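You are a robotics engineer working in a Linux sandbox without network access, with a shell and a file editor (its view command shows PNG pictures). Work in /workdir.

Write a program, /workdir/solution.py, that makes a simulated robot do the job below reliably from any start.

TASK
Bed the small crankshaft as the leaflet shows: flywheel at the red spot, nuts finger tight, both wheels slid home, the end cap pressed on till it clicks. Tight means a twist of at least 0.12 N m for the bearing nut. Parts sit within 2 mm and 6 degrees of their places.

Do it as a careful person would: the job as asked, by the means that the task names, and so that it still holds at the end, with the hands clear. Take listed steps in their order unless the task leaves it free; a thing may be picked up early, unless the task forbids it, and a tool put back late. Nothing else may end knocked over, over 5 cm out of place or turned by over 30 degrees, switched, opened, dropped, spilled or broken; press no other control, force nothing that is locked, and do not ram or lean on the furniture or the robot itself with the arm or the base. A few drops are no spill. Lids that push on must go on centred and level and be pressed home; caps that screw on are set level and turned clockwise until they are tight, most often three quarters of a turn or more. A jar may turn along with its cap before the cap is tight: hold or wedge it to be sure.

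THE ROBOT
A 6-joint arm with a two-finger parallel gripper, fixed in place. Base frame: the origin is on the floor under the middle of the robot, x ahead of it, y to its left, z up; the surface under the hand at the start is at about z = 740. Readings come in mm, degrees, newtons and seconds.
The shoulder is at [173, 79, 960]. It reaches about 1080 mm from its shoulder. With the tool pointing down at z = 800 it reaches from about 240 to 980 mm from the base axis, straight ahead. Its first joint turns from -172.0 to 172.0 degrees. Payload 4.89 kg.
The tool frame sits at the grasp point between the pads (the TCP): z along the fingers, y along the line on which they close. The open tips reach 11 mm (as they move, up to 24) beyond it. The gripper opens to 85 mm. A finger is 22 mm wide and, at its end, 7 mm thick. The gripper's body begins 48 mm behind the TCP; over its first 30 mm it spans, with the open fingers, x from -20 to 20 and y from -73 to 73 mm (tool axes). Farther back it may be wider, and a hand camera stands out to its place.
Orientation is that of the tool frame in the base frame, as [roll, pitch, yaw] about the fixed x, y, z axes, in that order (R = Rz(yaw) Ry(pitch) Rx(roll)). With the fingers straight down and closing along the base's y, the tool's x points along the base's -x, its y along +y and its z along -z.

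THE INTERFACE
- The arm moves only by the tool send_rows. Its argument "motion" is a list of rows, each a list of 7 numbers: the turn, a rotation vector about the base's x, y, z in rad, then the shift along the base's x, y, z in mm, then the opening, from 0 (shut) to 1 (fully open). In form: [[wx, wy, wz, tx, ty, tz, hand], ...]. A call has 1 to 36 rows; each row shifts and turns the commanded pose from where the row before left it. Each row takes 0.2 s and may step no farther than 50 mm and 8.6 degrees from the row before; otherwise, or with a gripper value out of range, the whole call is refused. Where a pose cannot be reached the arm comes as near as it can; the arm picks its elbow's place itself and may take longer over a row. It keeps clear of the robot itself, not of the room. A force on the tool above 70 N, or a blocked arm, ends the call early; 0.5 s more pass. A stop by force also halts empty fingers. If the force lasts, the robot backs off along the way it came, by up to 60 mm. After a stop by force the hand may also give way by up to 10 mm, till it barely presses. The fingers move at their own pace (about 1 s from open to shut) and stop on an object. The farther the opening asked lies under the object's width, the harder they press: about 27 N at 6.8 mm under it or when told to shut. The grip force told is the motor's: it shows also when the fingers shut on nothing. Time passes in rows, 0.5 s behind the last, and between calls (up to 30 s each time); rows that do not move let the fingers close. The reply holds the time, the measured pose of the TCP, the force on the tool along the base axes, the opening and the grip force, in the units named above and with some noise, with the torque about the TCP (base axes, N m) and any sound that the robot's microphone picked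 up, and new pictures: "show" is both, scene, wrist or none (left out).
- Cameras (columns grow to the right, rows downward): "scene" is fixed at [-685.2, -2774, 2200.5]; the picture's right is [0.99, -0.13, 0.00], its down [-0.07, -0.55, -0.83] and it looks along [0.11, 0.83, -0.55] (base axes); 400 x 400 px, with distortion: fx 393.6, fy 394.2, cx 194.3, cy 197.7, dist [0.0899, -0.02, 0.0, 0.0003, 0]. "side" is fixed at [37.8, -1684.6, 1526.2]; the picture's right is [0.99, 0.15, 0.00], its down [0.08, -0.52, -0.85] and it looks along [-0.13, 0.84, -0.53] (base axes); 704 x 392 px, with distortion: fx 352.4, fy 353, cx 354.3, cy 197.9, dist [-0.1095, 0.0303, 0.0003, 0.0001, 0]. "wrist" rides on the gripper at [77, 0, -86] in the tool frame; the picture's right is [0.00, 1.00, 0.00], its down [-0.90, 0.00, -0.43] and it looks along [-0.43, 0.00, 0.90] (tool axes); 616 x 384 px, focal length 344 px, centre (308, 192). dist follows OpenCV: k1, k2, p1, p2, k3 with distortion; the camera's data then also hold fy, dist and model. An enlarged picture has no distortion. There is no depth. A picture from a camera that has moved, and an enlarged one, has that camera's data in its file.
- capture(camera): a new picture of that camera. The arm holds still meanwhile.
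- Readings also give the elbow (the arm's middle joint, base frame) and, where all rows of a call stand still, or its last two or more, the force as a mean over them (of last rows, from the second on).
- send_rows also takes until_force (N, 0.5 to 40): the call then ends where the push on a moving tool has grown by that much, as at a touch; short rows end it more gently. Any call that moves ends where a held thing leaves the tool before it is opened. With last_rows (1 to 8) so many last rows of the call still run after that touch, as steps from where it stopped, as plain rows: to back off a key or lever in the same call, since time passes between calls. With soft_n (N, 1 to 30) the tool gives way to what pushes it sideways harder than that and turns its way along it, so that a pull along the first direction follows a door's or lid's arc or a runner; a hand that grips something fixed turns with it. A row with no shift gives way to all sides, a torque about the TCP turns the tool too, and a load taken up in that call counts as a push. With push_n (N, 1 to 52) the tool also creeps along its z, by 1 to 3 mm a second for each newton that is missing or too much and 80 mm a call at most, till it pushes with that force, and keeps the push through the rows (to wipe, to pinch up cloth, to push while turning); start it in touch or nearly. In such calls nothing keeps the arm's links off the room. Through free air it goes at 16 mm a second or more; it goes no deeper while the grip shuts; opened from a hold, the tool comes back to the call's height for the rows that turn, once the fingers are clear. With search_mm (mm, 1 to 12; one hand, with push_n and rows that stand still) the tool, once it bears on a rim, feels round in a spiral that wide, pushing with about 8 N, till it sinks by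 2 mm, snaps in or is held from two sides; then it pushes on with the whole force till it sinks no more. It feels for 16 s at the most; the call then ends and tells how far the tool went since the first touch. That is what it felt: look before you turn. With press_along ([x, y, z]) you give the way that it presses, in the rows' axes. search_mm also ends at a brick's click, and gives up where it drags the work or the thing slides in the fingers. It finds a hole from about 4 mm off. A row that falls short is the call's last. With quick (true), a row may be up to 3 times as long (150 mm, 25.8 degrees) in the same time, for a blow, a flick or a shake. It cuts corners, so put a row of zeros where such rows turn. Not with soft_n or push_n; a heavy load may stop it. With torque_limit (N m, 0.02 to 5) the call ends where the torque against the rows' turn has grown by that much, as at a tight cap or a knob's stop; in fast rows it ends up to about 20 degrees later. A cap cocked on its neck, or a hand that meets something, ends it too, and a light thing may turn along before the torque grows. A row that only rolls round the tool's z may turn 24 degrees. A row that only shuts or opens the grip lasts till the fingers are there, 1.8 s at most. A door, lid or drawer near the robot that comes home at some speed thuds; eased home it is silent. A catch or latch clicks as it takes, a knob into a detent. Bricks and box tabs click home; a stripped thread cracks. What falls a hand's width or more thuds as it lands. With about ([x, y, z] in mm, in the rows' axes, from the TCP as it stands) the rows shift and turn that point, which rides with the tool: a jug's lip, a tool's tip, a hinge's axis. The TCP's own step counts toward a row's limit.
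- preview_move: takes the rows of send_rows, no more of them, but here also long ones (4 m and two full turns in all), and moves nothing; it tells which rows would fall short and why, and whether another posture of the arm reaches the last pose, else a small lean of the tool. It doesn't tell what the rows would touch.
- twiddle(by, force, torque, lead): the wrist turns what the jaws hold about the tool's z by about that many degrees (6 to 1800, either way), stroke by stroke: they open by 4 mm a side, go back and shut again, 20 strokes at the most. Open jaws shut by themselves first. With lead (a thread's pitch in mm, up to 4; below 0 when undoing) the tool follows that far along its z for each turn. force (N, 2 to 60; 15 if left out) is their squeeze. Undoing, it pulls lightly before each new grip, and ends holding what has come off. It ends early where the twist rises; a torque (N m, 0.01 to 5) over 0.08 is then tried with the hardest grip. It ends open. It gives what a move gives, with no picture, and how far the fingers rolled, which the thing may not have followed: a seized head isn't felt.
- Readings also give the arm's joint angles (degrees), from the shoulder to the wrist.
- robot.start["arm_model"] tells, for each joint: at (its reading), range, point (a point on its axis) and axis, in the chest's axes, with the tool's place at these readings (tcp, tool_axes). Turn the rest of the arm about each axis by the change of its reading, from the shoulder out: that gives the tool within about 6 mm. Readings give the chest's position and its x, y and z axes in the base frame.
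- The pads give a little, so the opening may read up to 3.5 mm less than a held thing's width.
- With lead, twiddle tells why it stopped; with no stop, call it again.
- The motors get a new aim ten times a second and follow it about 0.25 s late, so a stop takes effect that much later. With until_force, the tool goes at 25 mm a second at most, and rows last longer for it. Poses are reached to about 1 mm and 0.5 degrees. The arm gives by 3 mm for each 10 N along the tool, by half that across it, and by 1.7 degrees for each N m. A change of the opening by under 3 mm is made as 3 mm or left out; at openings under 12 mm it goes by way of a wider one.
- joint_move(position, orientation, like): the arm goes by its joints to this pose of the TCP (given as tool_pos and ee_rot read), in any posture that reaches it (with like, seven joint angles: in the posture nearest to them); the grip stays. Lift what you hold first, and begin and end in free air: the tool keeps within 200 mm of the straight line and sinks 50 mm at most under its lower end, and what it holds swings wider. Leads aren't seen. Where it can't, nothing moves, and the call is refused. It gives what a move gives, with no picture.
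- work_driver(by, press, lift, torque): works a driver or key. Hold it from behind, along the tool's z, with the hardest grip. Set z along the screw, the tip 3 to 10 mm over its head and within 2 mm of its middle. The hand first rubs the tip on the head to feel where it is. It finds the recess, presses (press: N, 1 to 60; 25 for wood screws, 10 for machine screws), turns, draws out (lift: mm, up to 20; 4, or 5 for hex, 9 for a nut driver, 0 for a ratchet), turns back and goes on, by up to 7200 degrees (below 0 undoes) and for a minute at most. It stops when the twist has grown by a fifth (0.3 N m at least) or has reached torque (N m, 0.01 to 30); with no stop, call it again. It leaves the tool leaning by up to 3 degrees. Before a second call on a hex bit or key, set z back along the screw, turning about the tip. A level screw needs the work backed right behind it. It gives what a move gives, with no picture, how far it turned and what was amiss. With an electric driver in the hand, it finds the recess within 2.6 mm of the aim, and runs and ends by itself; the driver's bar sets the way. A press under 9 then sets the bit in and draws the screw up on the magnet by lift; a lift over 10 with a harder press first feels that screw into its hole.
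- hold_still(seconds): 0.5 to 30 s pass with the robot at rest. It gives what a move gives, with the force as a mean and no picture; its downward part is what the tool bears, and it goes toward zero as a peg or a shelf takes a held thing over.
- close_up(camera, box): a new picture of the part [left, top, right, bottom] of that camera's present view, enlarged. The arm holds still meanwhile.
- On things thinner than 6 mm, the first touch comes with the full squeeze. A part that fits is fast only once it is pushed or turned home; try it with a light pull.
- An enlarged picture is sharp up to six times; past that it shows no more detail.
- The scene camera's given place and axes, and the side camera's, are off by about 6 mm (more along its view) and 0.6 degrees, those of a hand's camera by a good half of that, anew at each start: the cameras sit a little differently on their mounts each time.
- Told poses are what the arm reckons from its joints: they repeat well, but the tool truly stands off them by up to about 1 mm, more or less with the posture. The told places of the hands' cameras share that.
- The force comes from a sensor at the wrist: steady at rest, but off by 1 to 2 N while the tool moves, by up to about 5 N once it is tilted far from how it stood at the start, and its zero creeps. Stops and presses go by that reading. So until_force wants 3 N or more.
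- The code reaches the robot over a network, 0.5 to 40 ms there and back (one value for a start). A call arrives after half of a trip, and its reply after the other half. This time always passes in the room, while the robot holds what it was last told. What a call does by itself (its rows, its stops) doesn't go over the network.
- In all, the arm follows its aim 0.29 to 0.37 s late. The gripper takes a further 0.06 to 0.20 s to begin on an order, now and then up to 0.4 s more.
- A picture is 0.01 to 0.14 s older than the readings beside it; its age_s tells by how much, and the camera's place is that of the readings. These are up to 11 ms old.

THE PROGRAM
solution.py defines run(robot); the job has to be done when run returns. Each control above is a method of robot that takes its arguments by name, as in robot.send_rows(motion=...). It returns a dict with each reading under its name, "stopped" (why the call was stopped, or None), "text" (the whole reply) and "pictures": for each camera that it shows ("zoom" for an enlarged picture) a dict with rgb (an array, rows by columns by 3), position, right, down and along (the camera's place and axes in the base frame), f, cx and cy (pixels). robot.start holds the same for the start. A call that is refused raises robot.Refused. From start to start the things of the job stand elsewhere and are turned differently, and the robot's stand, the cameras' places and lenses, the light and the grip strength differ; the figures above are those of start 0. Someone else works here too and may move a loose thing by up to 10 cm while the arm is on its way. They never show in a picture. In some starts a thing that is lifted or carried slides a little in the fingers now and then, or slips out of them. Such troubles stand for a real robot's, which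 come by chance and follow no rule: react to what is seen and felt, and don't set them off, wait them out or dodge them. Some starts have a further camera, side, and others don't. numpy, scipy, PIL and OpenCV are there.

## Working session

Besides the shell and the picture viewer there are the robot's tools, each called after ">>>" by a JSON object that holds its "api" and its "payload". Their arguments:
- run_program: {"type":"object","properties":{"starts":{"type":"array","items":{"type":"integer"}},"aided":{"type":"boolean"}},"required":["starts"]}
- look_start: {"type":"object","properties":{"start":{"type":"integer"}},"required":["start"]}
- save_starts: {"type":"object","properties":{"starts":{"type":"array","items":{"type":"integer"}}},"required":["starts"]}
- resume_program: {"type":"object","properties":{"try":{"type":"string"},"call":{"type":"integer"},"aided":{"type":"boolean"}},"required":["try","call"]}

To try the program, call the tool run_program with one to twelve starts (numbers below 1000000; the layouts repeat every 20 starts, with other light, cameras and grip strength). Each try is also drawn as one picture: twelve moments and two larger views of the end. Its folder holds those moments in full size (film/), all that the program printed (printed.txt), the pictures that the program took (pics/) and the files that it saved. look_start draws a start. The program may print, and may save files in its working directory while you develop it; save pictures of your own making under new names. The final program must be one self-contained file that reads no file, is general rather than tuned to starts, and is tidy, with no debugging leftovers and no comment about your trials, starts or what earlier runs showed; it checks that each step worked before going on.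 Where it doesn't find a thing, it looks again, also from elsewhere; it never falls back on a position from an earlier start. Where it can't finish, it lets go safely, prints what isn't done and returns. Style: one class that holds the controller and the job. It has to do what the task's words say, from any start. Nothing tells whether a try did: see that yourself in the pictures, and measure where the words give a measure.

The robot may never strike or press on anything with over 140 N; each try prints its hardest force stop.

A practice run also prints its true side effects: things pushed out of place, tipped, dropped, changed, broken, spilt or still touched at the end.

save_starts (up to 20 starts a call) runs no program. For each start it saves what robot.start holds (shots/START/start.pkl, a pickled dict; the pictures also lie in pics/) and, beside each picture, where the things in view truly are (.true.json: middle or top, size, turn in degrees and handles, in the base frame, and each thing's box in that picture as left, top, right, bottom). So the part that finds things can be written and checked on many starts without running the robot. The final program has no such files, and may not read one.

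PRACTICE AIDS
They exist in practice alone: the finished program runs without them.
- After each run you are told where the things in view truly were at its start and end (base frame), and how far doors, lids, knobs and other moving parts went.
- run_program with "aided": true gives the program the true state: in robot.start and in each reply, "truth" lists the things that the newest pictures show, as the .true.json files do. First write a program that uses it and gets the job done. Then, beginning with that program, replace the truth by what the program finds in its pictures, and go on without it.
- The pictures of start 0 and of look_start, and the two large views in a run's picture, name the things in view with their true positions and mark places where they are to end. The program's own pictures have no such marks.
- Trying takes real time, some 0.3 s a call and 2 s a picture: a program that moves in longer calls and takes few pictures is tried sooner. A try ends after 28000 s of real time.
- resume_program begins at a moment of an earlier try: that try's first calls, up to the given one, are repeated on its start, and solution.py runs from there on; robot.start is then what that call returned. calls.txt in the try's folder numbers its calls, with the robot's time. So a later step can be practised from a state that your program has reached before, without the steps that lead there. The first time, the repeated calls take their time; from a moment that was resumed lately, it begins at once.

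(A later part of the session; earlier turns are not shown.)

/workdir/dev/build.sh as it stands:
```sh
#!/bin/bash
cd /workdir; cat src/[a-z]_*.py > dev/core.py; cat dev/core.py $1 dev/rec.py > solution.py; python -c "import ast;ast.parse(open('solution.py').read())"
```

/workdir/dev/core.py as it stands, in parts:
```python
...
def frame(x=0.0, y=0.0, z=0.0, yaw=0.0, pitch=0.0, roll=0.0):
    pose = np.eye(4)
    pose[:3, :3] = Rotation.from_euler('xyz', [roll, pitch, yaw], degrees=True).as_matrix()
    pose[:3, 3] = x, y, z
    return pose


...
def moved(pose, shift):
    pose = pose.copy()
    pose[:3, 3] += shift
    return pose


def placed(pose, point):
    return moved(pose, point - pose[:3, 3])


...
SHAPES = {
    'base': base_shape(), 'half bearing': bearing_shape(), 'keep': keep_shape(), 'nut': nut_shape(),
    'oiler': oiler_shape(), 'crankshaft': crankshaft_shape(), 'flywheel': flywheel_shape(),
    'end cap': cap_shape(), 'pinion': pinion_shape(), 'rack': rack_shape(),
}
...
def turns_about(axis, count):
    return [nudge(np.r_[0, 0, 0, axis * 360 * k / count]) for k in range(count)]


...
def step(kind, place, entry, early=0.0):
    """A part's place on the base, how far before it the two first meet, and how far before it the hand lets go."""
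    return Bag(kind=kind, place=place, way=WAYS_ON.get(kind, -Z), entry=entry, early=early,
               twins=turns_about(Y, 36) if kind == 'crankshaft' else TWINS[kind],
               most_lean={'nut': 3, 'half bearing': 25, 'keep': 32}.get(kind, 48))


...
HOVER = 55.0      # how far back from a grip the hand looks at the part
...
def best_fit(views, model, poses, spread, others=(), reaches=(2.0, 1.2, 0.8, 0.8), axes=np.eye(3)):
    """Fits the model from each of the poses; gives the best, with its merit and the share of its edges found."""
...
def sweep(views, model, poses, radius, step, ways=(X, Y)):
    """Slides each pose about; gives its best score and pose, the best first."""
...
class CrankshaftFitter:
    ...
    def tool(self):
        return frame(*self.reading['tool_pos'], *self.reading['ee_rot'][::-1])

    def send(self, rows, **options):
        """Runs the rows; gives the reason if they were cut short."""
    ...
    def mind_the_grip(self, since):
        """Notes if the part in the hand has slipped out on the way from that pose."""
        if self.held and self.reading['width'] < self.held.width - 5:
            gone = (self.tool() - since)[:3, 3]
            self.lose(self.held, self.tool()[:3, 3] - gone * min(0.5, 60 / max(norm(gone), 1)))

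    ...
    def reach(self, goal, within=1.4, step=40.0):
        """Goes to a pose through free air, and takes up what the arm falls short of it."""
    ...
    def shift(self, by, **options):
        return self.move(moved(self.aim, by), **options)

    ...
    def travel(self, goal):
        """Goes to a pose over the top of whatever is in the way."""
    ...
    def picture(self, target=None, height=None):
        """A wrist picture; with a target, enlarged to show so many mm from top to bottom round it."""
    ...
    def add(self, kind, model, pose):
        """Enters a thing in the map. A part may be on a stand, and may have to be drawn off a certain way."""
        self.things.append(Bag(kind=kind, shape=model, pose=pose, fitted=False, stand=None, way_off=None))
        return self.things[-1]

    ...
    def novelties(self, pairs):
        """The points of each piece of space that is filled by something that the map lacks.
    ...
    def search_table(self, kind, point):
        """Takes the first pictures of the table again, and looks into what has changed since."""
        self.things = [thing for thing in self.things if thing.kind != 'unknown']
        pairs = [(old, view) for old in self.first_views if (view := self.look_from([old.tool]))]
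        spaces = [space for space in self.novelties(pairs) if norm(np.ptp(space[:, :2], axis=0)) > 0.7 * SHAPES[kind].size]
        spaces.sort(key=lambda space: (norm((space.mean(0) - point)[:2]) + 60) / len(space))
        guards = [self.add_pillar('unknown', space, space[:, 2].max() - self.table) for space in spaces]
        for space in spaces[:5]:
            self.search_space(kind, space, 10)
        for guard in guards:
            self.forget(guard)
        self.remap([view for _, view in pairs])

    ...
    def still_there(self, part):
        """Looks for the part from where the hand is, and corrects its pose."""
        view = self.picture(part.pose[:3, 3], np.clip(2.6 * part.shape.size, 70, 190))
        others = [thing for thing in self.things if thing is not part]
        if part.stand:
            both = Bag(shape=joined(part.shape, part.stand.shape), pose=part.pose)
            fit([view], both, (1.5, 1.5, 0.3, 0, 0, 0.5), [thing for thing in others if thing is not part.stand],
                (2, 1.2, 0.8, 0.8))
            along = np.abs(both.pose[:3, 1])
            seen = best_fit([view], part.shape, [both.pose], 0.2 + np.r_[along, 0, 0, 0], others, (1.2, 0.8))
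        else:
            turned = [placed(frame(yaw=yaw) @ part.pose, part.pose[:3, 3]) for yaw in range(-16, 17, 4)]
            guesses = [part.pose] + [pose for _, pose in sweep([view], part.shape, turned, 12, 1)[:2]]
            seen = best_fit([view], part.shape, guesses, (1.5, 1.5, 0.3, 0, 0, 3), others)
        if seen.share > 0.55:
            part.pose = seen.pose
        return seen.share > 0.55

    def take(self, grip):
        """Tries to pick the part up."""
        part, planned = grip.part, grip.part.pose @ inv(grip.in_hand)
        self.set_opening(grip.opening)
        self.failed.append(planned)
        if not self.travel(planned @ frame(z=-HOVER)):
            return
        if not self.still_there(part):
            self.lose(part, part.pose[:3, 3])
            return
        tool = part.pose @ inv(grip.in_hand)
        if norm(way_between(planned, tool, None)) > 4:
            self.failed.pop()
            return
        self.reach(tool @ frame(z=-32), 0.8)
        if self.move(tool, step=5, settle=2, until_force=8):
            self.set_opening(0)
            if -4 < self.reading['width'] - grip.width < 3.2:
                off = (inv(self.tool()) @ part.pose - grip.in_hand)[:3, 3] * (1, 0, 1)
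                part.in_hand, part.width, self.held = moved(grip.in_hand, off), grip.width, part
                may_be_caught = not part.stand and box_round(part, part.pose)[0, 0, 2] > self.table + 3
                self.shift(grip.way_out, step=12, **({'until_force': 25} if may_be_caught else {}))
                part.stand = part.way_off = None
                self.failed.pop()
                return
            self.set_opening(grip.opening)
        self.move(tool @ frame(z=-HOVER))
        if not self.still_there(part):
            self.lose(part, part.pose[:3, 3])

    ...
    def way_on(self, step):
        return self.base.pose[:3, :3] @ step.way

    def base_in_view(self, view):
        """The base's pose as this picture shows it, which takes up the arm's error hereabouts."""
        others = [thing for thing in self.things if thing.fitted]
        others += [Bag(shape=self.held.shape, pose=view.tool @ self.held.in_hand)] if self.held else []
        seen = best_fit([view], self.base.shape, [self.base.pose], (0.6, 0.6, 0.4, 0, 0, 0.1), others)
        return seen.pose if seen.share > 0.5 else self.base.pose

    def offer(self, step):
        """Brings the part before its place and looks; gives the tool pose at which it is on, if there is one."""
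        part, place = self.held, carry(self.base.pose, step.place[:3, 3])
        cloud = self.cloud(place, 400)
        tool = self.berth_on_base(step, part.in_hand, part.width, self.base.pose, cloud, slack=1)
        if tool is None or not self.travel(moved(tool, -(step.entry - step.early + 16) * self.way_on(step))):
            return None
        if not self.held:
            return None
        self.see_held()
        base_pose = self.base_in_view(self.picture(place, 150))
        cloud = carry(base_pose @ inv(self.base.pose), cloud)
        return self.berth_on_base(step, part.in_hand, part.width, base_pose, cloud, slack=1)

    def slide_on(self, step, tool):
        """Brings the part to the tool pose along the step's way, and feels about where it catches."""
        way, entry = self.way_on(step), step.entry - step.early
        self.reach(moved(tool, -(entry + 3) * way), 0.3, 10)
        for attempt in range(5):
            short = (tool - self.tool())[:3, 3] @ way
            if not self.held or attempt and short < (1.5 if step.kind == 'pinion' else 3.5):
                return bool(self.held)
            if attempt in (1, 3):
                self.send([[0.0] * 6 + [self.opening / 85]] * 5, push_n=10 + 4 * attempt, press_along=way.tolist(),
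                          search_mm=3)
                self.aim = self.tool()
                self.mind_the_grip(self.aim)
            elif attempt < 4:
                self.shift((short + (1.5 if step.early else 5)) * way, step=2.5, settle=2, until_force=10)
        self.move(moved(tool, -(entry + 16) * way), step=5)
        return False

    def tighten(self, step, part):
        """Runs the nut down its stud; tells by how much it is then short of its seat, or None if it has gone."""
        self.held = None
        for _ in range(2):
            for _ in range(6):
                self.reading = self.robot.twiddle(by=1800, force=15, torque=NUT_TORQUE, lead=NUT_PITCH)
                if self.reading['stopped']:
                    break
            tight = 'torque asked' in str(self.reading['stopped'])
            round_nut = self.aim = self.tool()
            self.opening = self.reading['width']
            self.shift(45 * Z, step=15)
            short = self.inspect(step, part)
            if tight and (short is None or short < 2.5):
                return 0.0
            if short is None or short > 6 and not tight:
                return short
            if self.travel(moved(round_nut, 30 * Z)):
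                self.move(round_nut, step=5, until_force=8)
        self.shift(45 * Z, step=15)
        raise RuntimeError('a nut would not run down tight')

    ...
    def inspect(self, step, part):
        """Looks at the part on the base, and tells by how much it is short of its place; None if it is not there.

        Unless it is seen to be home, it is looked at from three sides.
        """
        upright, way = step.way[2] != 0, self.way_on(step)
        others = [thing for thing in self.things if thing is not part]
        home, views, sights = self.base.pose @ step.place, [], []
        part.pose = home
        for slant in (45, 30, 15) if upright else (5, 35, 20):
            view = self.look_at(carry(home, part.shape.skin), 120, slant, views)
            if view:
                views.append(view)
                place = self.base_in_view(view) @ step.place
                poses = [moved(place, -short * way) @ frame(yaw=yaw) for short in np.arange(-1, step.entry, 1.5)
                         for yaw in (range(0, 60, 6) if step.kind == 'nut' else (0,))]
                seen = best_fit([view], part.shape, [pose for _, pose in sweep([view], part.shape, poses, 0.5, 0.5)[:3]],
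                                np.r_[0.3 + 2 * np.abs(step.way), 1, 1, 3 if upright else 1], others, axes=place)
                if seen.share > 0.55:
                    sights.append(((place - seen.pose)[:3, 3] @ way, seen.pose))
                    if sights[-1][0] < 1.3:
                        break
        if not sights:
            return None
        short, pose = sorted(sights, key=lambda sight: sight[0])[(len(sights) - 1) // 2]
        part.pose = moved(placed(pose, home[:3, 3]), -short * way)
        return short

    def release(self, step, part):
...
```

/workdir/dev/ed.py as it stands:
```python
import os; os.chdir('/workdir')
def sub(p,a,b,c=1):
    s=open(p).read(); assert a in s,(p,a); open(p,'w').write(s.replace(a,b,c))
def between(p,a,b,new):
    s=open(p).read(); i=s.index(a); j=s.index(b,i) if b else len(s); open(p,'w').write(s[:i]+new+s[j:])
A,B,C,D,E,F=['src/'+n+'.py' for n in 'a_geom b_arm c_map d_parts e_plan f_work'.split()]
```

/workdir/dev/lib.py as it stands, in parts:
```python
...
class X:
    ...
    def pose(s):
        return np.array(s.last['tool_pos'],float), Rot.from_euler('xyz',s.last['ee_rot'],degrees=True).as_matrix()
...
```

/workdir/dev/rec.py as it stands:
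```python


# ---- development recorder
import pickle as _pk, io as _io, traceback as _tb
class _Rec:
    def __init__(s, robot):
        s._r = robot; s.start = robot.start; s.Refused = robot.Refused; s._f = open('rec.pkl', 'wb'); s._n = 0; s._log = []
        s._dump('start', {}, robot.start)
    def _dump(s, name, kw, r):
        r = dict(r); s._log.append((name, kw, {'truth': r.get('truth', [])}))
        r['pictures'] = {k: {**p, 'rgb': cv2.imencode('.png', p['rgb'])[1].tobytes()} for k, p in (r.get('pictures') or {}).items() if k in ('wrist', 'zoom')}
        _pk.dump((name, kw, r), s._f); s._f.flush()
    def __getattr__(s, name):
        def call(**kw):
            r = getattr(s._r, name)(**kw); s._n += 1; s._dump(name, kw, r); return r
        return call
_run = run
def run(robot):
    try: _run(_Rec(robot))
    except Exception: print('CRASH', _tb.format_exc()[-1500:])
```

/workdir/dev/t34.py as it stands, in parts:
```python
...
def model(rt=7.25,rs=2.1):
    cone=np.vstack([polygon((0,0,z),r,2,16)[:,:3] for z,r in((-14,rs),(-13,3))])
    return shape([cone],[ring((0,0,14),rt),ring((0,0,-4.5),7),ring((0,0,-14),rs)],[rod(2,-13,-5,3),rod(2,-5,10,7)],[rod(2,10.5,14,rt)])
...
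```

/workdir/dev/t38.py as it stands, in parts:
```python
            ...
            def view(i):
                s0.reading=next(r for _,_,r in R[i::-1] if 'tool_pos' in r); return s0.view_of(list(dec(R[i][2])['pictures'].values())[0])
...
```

```bash
cd /workdir/dev; cat > /tmp/e.py <<'E'
exec(open('ed.py').read())
between(F,"            turned = [placed(frame(yaw=yaw) @ part.pose","        if seen.share > 0.55:\n            part.pose = seen.pose",'''            turned = [placed(frame(yaw=yaw) @ part.pose, part.pose[:3, 3]) for yaw in range(-16, 17, 4)]
            swept = [pose for _, pose in sweep([view], part.shape, turned, 12, 1)[:2]]
            seen, shifted = (best_fit([view], part.shape, poses, (1.5, 1.5, 0.3, 0, 0, 3), others)
                             for poses in ([part.pose], swept))
            seen = shifted if shifted.share > seen.share + 0.08 else seen
''')
sub(F,'''        self.failed.append(planned)
        if not self.travel(planned @ frame(z=-HOVER)):
            return
        if not self.still_there(part):
''','''        self.failed.append(planned)
        part.tries += 1
        if part.tries < 5 and not self.travel(planned @ frame(z=-HOVER)):
            return
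        if part.tries == 5 or not self.still_there(part):
''')
sub(F,'''                part.stand = part.way_off = None
''','''                part.stand, part.way_off, part.tries = None, None, 0
''')
sub(C,"fitted=False, stand=None, way_off=None))","fitted=False, stand=None, way_off=None, tries=0))")
sub(F,'''        base_pose = self.base_in_view(self.picture(place, 150))
        cloud''','''        view = self.picture(place, 150)
        base_pose = self.base_in_view(view)
        if step.kind == 'oiler':
            base_pose = moved(base_pose, self.play_of_keep(view, base_pose @ moved(step.place, -10 * Z)))
        cloud''')
sub(F,'''    def offer(self, step):''','''    def play_of_keep(self, view, place):
        """How far the keep sits off this place on its studs."""
        others = [thing for thing in self.things if thing.fitted and thing.kind != 'keep']
        others += [self.base, Bag(shape=self.held.shape, pose=view.tool @ self.held.in_hand)]
        seen = best_fit([view], SHAPES['keep'], [place], (0.6, 0.6, 0, 0, 0, 0.5), others)
        return (seen.pose - place)[:3, 3] * (seen.share > 0.5)

    def offer(self, step):''')
between(F,"    def slide_on(self, step, tool):","    def tighten(",'''    def slide_on(self, step, tool):
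        """Brings the part to the tool pose along the step's way, and feels about where it catches.

        An oiler would tip over if it were dragged, so it is lifted and tried a little to each side instead.
        """
        way, entry, slender = self.way_on(step), step.entry - step.early, step.kind == 'oiler'
        start, enough = moved(tool, -(entry + 3) * way), 1.5 if step.kind == 'pinion' else 3.5

        def short():
            return (tool - self.tool())[:3, 3] @ way

        for attempt in range(7 if slender else 3):
            if slender or not attempt:
                self.reach(moved(start, frame(yaw=60 * attempt)[:3, 0] * bool(attempt)), 0.3, 10)
            else:
                self.send([[0.0] * 6 + [self.opening / 85]] * 5, push_n=6 + 8 * attempt, press_along=way.tolist(),
                          search_mm=3)
                self.aim = self.tool()
                self.mind_the_grip(self.aim)
            if self.held and short() >= enough:
                self.shift((short() + (1.5 if step.early else 5)) * way, step=2.5, settle=2, until_force=10)
            if not self.held or slender and short() < -2.5:
                break
            if short() < enough:
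                return True
        self.shift(min(0, short() - entry - 16) * way, step=5)
        return False

''')
sub(F,'''                poses = [moved(place, -short * way) @ frame(yaw=yaw) for short in np.arange(-1, step.entry, 1.5)
                         for yaw in (range(0, 60, 6) if step.kind == 'nut' else (0,))]
                seen = best_fit([view], part.shape, [pose for _, pose in sweep([view], part.shape, poses, 0.5, 0.5)[:3]],
                                np.r_[0.3 + 2 * np.abs(step.way), 1, 1, 3 if upright else 1], others, axes=place)
''','''                poses = [moved(place, -short * way) @ turn for short in np.arange(-1, step.entry, 1.5) for turn in turns]
                poses = [pose for _, pose in sweep([view], part.shape, poses, 0.5, 0.5)[:3]]
                seen = best_fit([view], part.shape, poses, spread, others, axes=place)
''')
sub(F,'''        upright, way = step.way[2] != 0, self.way_on(step)
        others =''','''        upright, way = step.way[2] != 0, self.way_on(step)
        turns = {'nut': turns_about(Z, 60)[:10], 'crankshaft': turns_about(Y, 36)}.get(step.kind, [frame()])
        spread = np.r_[0.3 + 2 * np.abs(step.way), 1, 4 if step.kind == 'crankshaft' else 1, 3 if upright else 1]
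        others =''')
sub(F,'''        part.pose = moved(placed(pose, home[:3, 3]), -short * way)
        return short
''','''        if short >= 2 and sum(abs(other - short) < 1.5 for other, _ in sights) < 2:
            return None
        part.pose = moved(placed(pose, home[:3, 3]), -short * way)
        return short
''')
sub(F,"        Unless it is seen to be home, it is looked at from three sides.","        Unless it is seen to be home, it is looked at from three sides, of which two have to agree.")
sub(D,'''        spaces = [space for space in self.novelties(pairs) if norm(np.ptp(space[:, :2], axis=0)) > 0.7 * SHAPES[kind].size]
        spaces.sort(key=lambda space: (norm((space.mean(0) - point)[:2]) + 60) / len(space))
''','''        model = SHAPES[kind]
        spaces = [space for space in self.novelties(pairs) if norm(np.ptp(space[:, :2], axis=0)) > 0.7 * model.size]
        spaces.sort(key=lambda space: abs(np.log(2 * len(space) / len(model.skin)))
                    + norm((space.mean(0) - point)[:2]) / 300)
''')
E
python /tmp/e.py; cd ..; bash dev/build.sh dev/x3.py; cd dev; python -c "
from core import *
for k,s in SHAPES.items(): print(k,len(s.skin)/2, s.size)
"; grep -h "novelties" ../runs/02[56]*/log.txt | cut -c1-220 | head -70
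```

```text
base 7558.0 132.5481044753187
half bearing 758.0 23.43608329051593
keep 687.0 39.93745109543172
nut 165.0 11.237882362794158
oiler 310.0 15.788920165736478
crankshaft 2613.0 104.17293314484334
flywheel 4764.0 50.635955604688654
end cap 414.0 14.866068747318506
pinion 620.0 21.301643129110957
rack 505.0 49.457052075512955
[444] novelties [([-1.0, -165.0, 58.0], 3373), ([-21.0, 2.0, 53.0], 620), ([5.0, -194.0, 124.0], 19), ([83.0, 32.0, 114.0], 17), ([104.0, 3.0, 27.0], 126)]
[545] novelties [([-44.0, -61.0, 31.0], 35), ([-21.0, 7.0, 55.0], 743), ([70.0, 228.0, 22.0], 567), ([84.0, -33.0, 112.0], 20), ([83.0, 31.0, 113.0], 17), ([104.0, 8.0, 28.0], 115)]
[615] novelties [([-44.0, -61.0, 30.0], 38), ([-21.0, 6.0, 54.0], 772), ([70.0, 227.0, 22.0], 578), ([82.0, -36.0, 112.0], 31), ([104.0, 6.0, 28.0], 97), ([110.0, -39.0, 25.0], 12)]
[162] novelties [([74.0, -6.0, 50.0], 5640)]
[188] novelties [([74.0, -6.0, 49.0], 5588)]
[218] novelties [([74.0, -6.0, 50.0], 5619)]
[347] novelties [([-66.0, 24.0, 120.0], 50), ([-23.0, -1.0, 54.0], 1485), ([73.0, 72.0, 122.0], 17), ([96.0, 97.0, 15.0], 87), ([103.0, -3.0, 37.0], 333), ([103.0, 38.0, 51.0], 53)]
[423] novelties [([-66.0, 24.0, 119.0], 64), ([-23.0, 1.0, 53.0], 1523), ([73.0, 72.0, 122.0], 23), ([96.0, 97.0, 15.0], 87), ([103.0, 3.0, 40.0], 370)]
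[451] novelties [([-66.0, 23.0, 118.0], 61), ([-22.0, -0.0, 52.0], 1503), ([73.0, 72.0, 120.0], 28), ([96.0, 97.0, 15.0], 88), ([103.0, 5.0, 42.0], 447)]
[521] novelties [([-24.0, 1.0, 48.0], 1345), ([72.0, 72.0, 121.0], 27), ([95.0, 97.0, 15.0], 88), ([103.0, 5.0, 41.0], 384)]
[618] novelties [([-24.0, 1.0, 48.0], 1312), ([73.0, 73.0, 116.0], 39), ([102.0, -0.0, 38.0], 395), ([96.0, 97.0, 15.0], 82)]
[667] novelties [([-24.0, 1.0, 47.0], 1294), ([73.0, 72.0, 123.0], 21), ([102.0, 5.0, 40.0], 462), ([96.0, 97.0, 15.0], 87)]
[715] novelties [([-24.0, 1.0, 47.0], 1263), ([73.0, 72.0, 119.0], 28), ([102.0, 4.0, 39.0], 450), ([96.0, 97.0, 15.0], 87)]
[776] novelties [([-24.0, 2.0, 47.0], 1246), ([53.0, -181.0, 18.0], 356), ([73.0, 72.0, 121.0], 19), ([95.0, 97.0, 15.0], 87), ([103.0, 3.0, 38.0], 414), ([107.0, -61.0, 23.0], 14)]
[871] novelties [([-24.0, 1.0, 47.0], 1355), ([73.0, 227.0, 20.0], 527), ([73.0, 73.0, 118.0], 33), ([102.0, 5.0, 40.0], 505), ([95.0, 97.0, 15.0], 91)]
[472] novelties [([-0.0, -130.0, 60.0], 4287), ([-21.0, 5.0, 50.0], 947), ([24.0, -162.0, 126.0], 12), ([77.0, -29.0, 115.0], 14), ([105.0, 4.0, 33.0], 133)]
[542] novelties [([-56.0, -154.0, 19.0], 367), ([-40.0, -124.0, 100.0], 31), ([-42.0, -62.0, 28.0], 17), ([-21.0, 5.0, 49.0], 774), ([73.0, -38.0, 120.0], 11), ([102.0, -14.0, 53.0], 19), ([106.0, 29.0, 29.0], 91)]
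[619] novelties [([-42.0, -66.0, 26.0], 19), ([-22.0, 6.0, 49.0], 822), ([-23.0, -29.0, 111.0], 12), ([85.0, 152.0, 19.0], 507), ([104.0, 12.0, 38.0], 154)]
[173] novelties [([96.0, -131.0, 121.0], 23), ([119.0, -79.0, 44.0], 486), ([125.0, -2.0, 58.0], 95), ([120.0, 75.0, 47.0], 322)]
[521] novelties [([-35.0, -100.0, 18.0], 68), ([4.0, -129.0, 61.0], 4245), ([-23.0, 1.0, 53.0], 1498), ([-11.0, -165.0, 118.0], 51), ([84.0, 35.0, 90.0], 17), ([91.0, -3.0, 73.0], 39), ([105.0, 8.0, 24.0], 165)]
[587] novelties [([-44.0, -58.0, 31.0], 48), ([-23.0, 3.0, 54.0], 1307), ([84.0, 34.0, 100.0], 29), ([92.0, 3.0, 82.0], 10), ([105.0, 12.0, 23.0], 155), ([124.0, -242.0, 16.0], 301), ([120.0, -210.0, 61.0], 21)]
[661] novelties [([-44.0, -61.0, 29.0], 38), ([-23.0, 2.0, 53.0], 1295), ([83.0, 34.0, 103.0], 26), ([86.0, -33.0, 108.0], 23), ([91.0, -0.0, 72.0], 32), ([105.0, 7.0, 26.0], 202), ([115.0, 330.0, 28.0], 437)]
[739] novelties [([-44.0, -60.0, 30.0], 29), ([-24.0, 4.0, 55.0], 1427), ([8.0, -233.0, 64.0], 10), ([85.0, -32.0, 104.0], 22), ([82.0, 34.0, 98.0], 19), ([91.0, -5.0, 71.0], 47), ([104.0, 2.0, 23.0], 213), ([115.0, 330.
[151] novelties [([121.0, -78.0, 44.0], 460), ([127.0, -0.0, 54.0], 149), ([121.0, 75.0, 45.0], 295)]
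[431] novelties [([-23.0, 2.0, 54.0], 1386), ([25.0, -341.0, 37.0], 5536), ([5.0, -241.0, 113.0], 14), ([80.0, -33.0, 105.0], 11), ([82.0, 33.0, 107.0], 22), ([91.0, -3.0, 72.0], 17), ([105.0, 6.0, 25.0], 200)]
[502] novelties [([-45.0, -62.0, 30.0], 35), ([-23.0, 3.0, 52.0], 1276), ([82.0, 33.0, 107.0], 36), ([102.0, 5.0, 32.0], 264), ([122.0, -235.0, 15.0], 300), ([120.0, -209.0, 59.0], 24)]
[575] novelties [([-44.0, -61.0, 30.0], 46), ([-23.0, 1.0, 55.0], 1320), ([68.0, 172.0, 19.0], 542), ([81.0, -33.0, 106.0], 14), ([82.0, 33.0, 104.0], 31), ([93.0, -4.0, 64.0], 17), ([105.0, 10.0, 24.0], 189)]
[158] novelties [([-8.0, 5.0, 65.0], 3531), ([1.0, -83.0, 71.0], 265), ([0.0, -65.0, 125.0], 62), ([81.0, 33.0, 108.0], 21), ([104.0, 3.0, 27.0], 266)]
[453] novelties [([3.0, -311.0, 46.0], 6990), ([-22.0, 0.0, 52.0], 1428), ([13.0, -210.0, 110.0], 163), ([-16.0, -203.0, 79.0], 11), ([5.0, -234.0, 68.0], 14), ([6.0, -241.0, 118.0], 11), ([83.0, -32.0, 113.0], 11), ([83
[518] novelties [([-43.0, -63.0, 29.0], 15), ([-22.0, 3.0, 52.0], 1382), ([18.0, -201.0, 80.0], 44), ([80.0, -32.0, 109.0], 14), ([82.0, 32.0, 112.0], 13), ([105.0, 1.0, 31.0], 200), ([154.0, -236.0, 16.0], 322)]
[579] novelties [([-44.0, -62.0, 29.0], 27), ([-23.0, -0.0, 52.0], 1523), ([6.0, -234.0, 64.0], 10), ([81.0, 32.0, 111.0], 17), ([88.0, 0.0, 81.0], 10), ([104.0, 3.0, 27.0], 244), ([124.0, 385.0, 43.0], 1295)]
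[658] novelties [([-45.0, -65.0, 29.0], 40), ([-23.0, 1.0, 52.0], 1527), ([23.0, -201.0, 82.0], 17), ([82.0, -32.0, 111.0], 10), ([83.0, 32.0, 116.0], 10), ([104.0, -1.0, 28.0], 223), ([123.0, 384.0, 43.0], 1312)]
[727] novelties [([-44.0, -62.0, 30.0], 32), ([-23.0, 0.0, 52.0], 1540), ([83.0, 33.0, 112.0], 20), ([88.0, 1.0, 81.0], 11), ([104.0, 3.0, 28.0], 234), ([123.0, 384.0, 42.0], 1294)]
[161] novelties [([80.0, -6.0, 55.0], 6346)]
[191] novelties [([80.0, -5.0, 55.0], 6383)]
[217] novelties [([80.0, -6.0, 54.0], 6226)]
[138] novelties [([4.0, 181.0, 18.0], 574)]
[138] novelties [([-8.0, -3.0, 67.0], 3946), ([102.0, 5.0, 41.0], 553)]
[439] novelties [([-23.0, 2.0, 52.0], 1258), ([102.0, 5.0, 41.0], 526), ([167.0, -116.0, 15.0], 89)]
[469] novelties [([-23.0, 1.0, 54.0], 1454), ([102.0, 6.0, 41.0], 581), ([167.0, -116.0, 14.0], 93)]
[500] novelties [([-24.0, 1.0, 53.0], 1469), ([103.0, 3.0, 40.0], 478), ([166.0, -116.0, 15.0], 97)]
[553] novelties [([-23.0, 3.0, 52.0], 1318), ([102.0, 3.0, 40.0], 557), ([167.0, -116.0, 14.0], 95)]
[641] novelties [([-24.0, 2.0, 49.0], 1251), ([6.0, -249.0, 58.0], 2955), ([102.0, 2.0, 41.0], 489), ([166.0, -115.0, 15.0], 104)]
[713] novelties [([-176.0, -232.0, 56.0], 3651), ([-24.0, 2.0, 50.0], 1255), ([102.0, 4.0, 40.0], 596), ([166.0, -115.0, 15.0], 99)]
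[782] novelties [([-45.0, -60.0, 29.0], 32), ([-23.0, 5.0, 49.0], 1186), ([102.0, 4.0, 39.0], 548), ([167.0, -116.0, 14.0], 91)]
[853] novelties [([-44.0, -62.0, 29.0], 33), ([-23.0, 4.0, 48.0], 1180), ([-22.0, -32.0, 112.0], 12), ([79.0, 33.0, 109.0], 11), ([103.0, 6.0, 40.0], 495), ([167.0, -116.0, 15.0], 93)]
[922] novelties [([-44.0, -62.0, 29.0], 30), ([-23.0, 5.0, 48.0], 1234), ([102.0, 3.0, 40.0], 513), ([167.0, -116.0, 14.0], 95)]
[170] novelties []
[223] novelties [([120.0, -78.0, 44.0], 424), ([127.0, -1.0, 54.0], 117), ([120.0, 75.0, 45.0], 284)]
[340] novelties [([-117.0, 226.0, 82.0], 53), ([-93.0, 245.0, 17.0], 883), ([-22.0, -2.0, 53.0], 1461), ([83.0, 33.0, 95.0], 27), ([84.0, -34.0, 115.0], 17), ([87.0, -2.0, 81.0], 14), ([105.0, 2.0, 26.0], 184)]
[472] novelties [([-23.0, -0.0, 52.0], 1407), ([83.0, 33.0, 99.0], 42), ([88.0, -1.0, 81.0], 20), ([105.0, -5.0, 23.0], 154), ([108.0, 37.0, 40.0], 41), ([125.0, 78.0, 20.0], 121)]
[564] novelties [([-23.0, 1.0, 52.0], 1562), ([88.0, -1.0, 79.0], 30), ([106.0, 3.0, 29.0], 196), ([125.0, 79.0, 19.0], 102)]
[592] novelties [([-22.0, -0.0, 52.0], 1522), ([84.0, 32.0, 115.0], 10), ([88.0, 1.0, 79.0], 10), ([106.0, 5.0, 28.0], 191), ([125.0, 79.0, 19.0], 106)]
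[793] novelties [([-3.0, -334.0, 45.0], 7000), ([-24.0, -1.0, 51.0], 1313), ([6.0, -241.0, 115.0], 16), ([83.0, 33.0, 99.0], 37), ([87.0, -3.0, 83.0], 13), ([106.0, 6.0, 28.0], 203), ([125.0, 78.0, 20.0], 109)]
[826] novelties [([2.0, -330.0, 45.0], 7197), ([-23.0, -1.0, 52.0], 1299), ([5.0, -241.0, 114.0], 12), ([84.0, 34.0, 104.0], 24), ([88.0, 2.0, 80.0], 15), ([106.0, 9.0, 29.0], 192), ([125.0, 78.0, 19.0], 103)]
[940] novelties [([-43.0, -65.0, 31.0], 17), ([-24.0, 4.0, 52.0], 1195), ([7.0, 188.0, 19.0], 457), ([84.0, 34.0, 99.0], 41), ([88.0, -1.0, 81.0], 22), ([106.0, 7.0, 29.0], 192), ([124.0, 78.0, 20.0], 114)]
[1022] novelties [([-42.0, -65.0, 26.0], 13), ([-23.0, 2.0, 52.0], 1157), ([8.0, 188.0, 19.0], 434), ([83.0, 33.0, 101.0], 38), ([87.0, -3.0, 85.0], 19), ([106.0, 8.0, 29.0], 201), ([124.0, 78.0, 20.0], 106)]
[143] novelties [([120.0, -77.0, 47.0], 558), ([121.0, 75.0, 47.0], 437), ([128.0, 1.0, 52.0], 125)]
[313] novelties [([-22.0, 0.0, 53.0], 1223), ([103.0, 5.0, 48.0], 646)]
[393] novelties [([-22.0, -2.0, 53.0], 1281), ([103.0, 5.0, 48.0], 616), ([109.0, -215.0, 13.0], 129)]
[435] novelties [([-22.0, 1.0, 52.0], 1285), ([102.0, 7.0, 48.0], 660), ([109.0, -215.0, 13.0], 129)]
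[481] novelties [([-22.0, 0.0, 52.0], 1301), ([103.0, 9.0, 48.0], 610), ([109.0, -215.0, 13.0], 122)]
[524] novelties [([-22.0, -1.0, 52.0], 1267), ([103.0, 8.0, 48.0], 604), ([109.0, -215.0, 12.0], 119)]
[742] novelties [([-23.0, 0.0, 47.0], 1084), ([-21.0, -32.0, 110.0], 19), ([76.0, 38.0, 116.0], 17), ([103.0, 6.0, 49.0], 731)]
[839] novelties [([-23.0, 2.0, 46.0], 1063), ([-7.0, 86.0, 23.0], 198), ([103.0, 7.0, 47.0], 629)]
[885] novelties [([-22.0, 2.0, 45.0], 1015), ([-20.0, -32.0, 109.0], 14), ([-6.0, 86.0, 22.0], 198), ([103.0, 9.0, 47.0], 608)]
[931] novelties [([-24.0, 2.0, 47.0], 1144), ([-41.0, 64.0, 76.0], 11), ([-22.0, -32.0, 112.0], 20), ([-15.0, 1.0, 116.0], 11), ([-7.0, 85.0, 24.0], 204), ([102.0, 9.0, 48.0], 647)]
[1018] novelties [([-43.0, -62.0, 27.0], 28), ([-23.0, 2.0, 47.0], 1131), ([-19.0, 84.0, 24.0], 14), ([52.0, -167.0, 19.0], 366), ([103.0, 7.0, 48.0], 595)]
[1115] novelties [([-342.0, 282.0, 30.0], 35), ([-42.0, -62.0, 27.0], 26), ([-23.0, 4.0, 47.0], 1097), ([-23.0, -33.0, 111.0], 15), ([-17.0, 83.0, 27.0], 14), ([14.0, 287.0, 22.0], 576), ([103.0, 8.0, 47.0], 686)]
[310] novelties [([-22.0, 3.0, 52.0], 1270), ([102.0, 5.0, 41.0], 496), ([132.0, 155.0, 15.0], 98)]
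```

```bash
cd /workdir; sed -i 's|np.log(2 \* len(space)|np.log(2.5 * len(space)|' src/d_parts.py; bash dev/build.sh dev/x3.py; rm -rf /tmp/src_027; cp -r src /tmp/src_027
```

```text
(no output)
```

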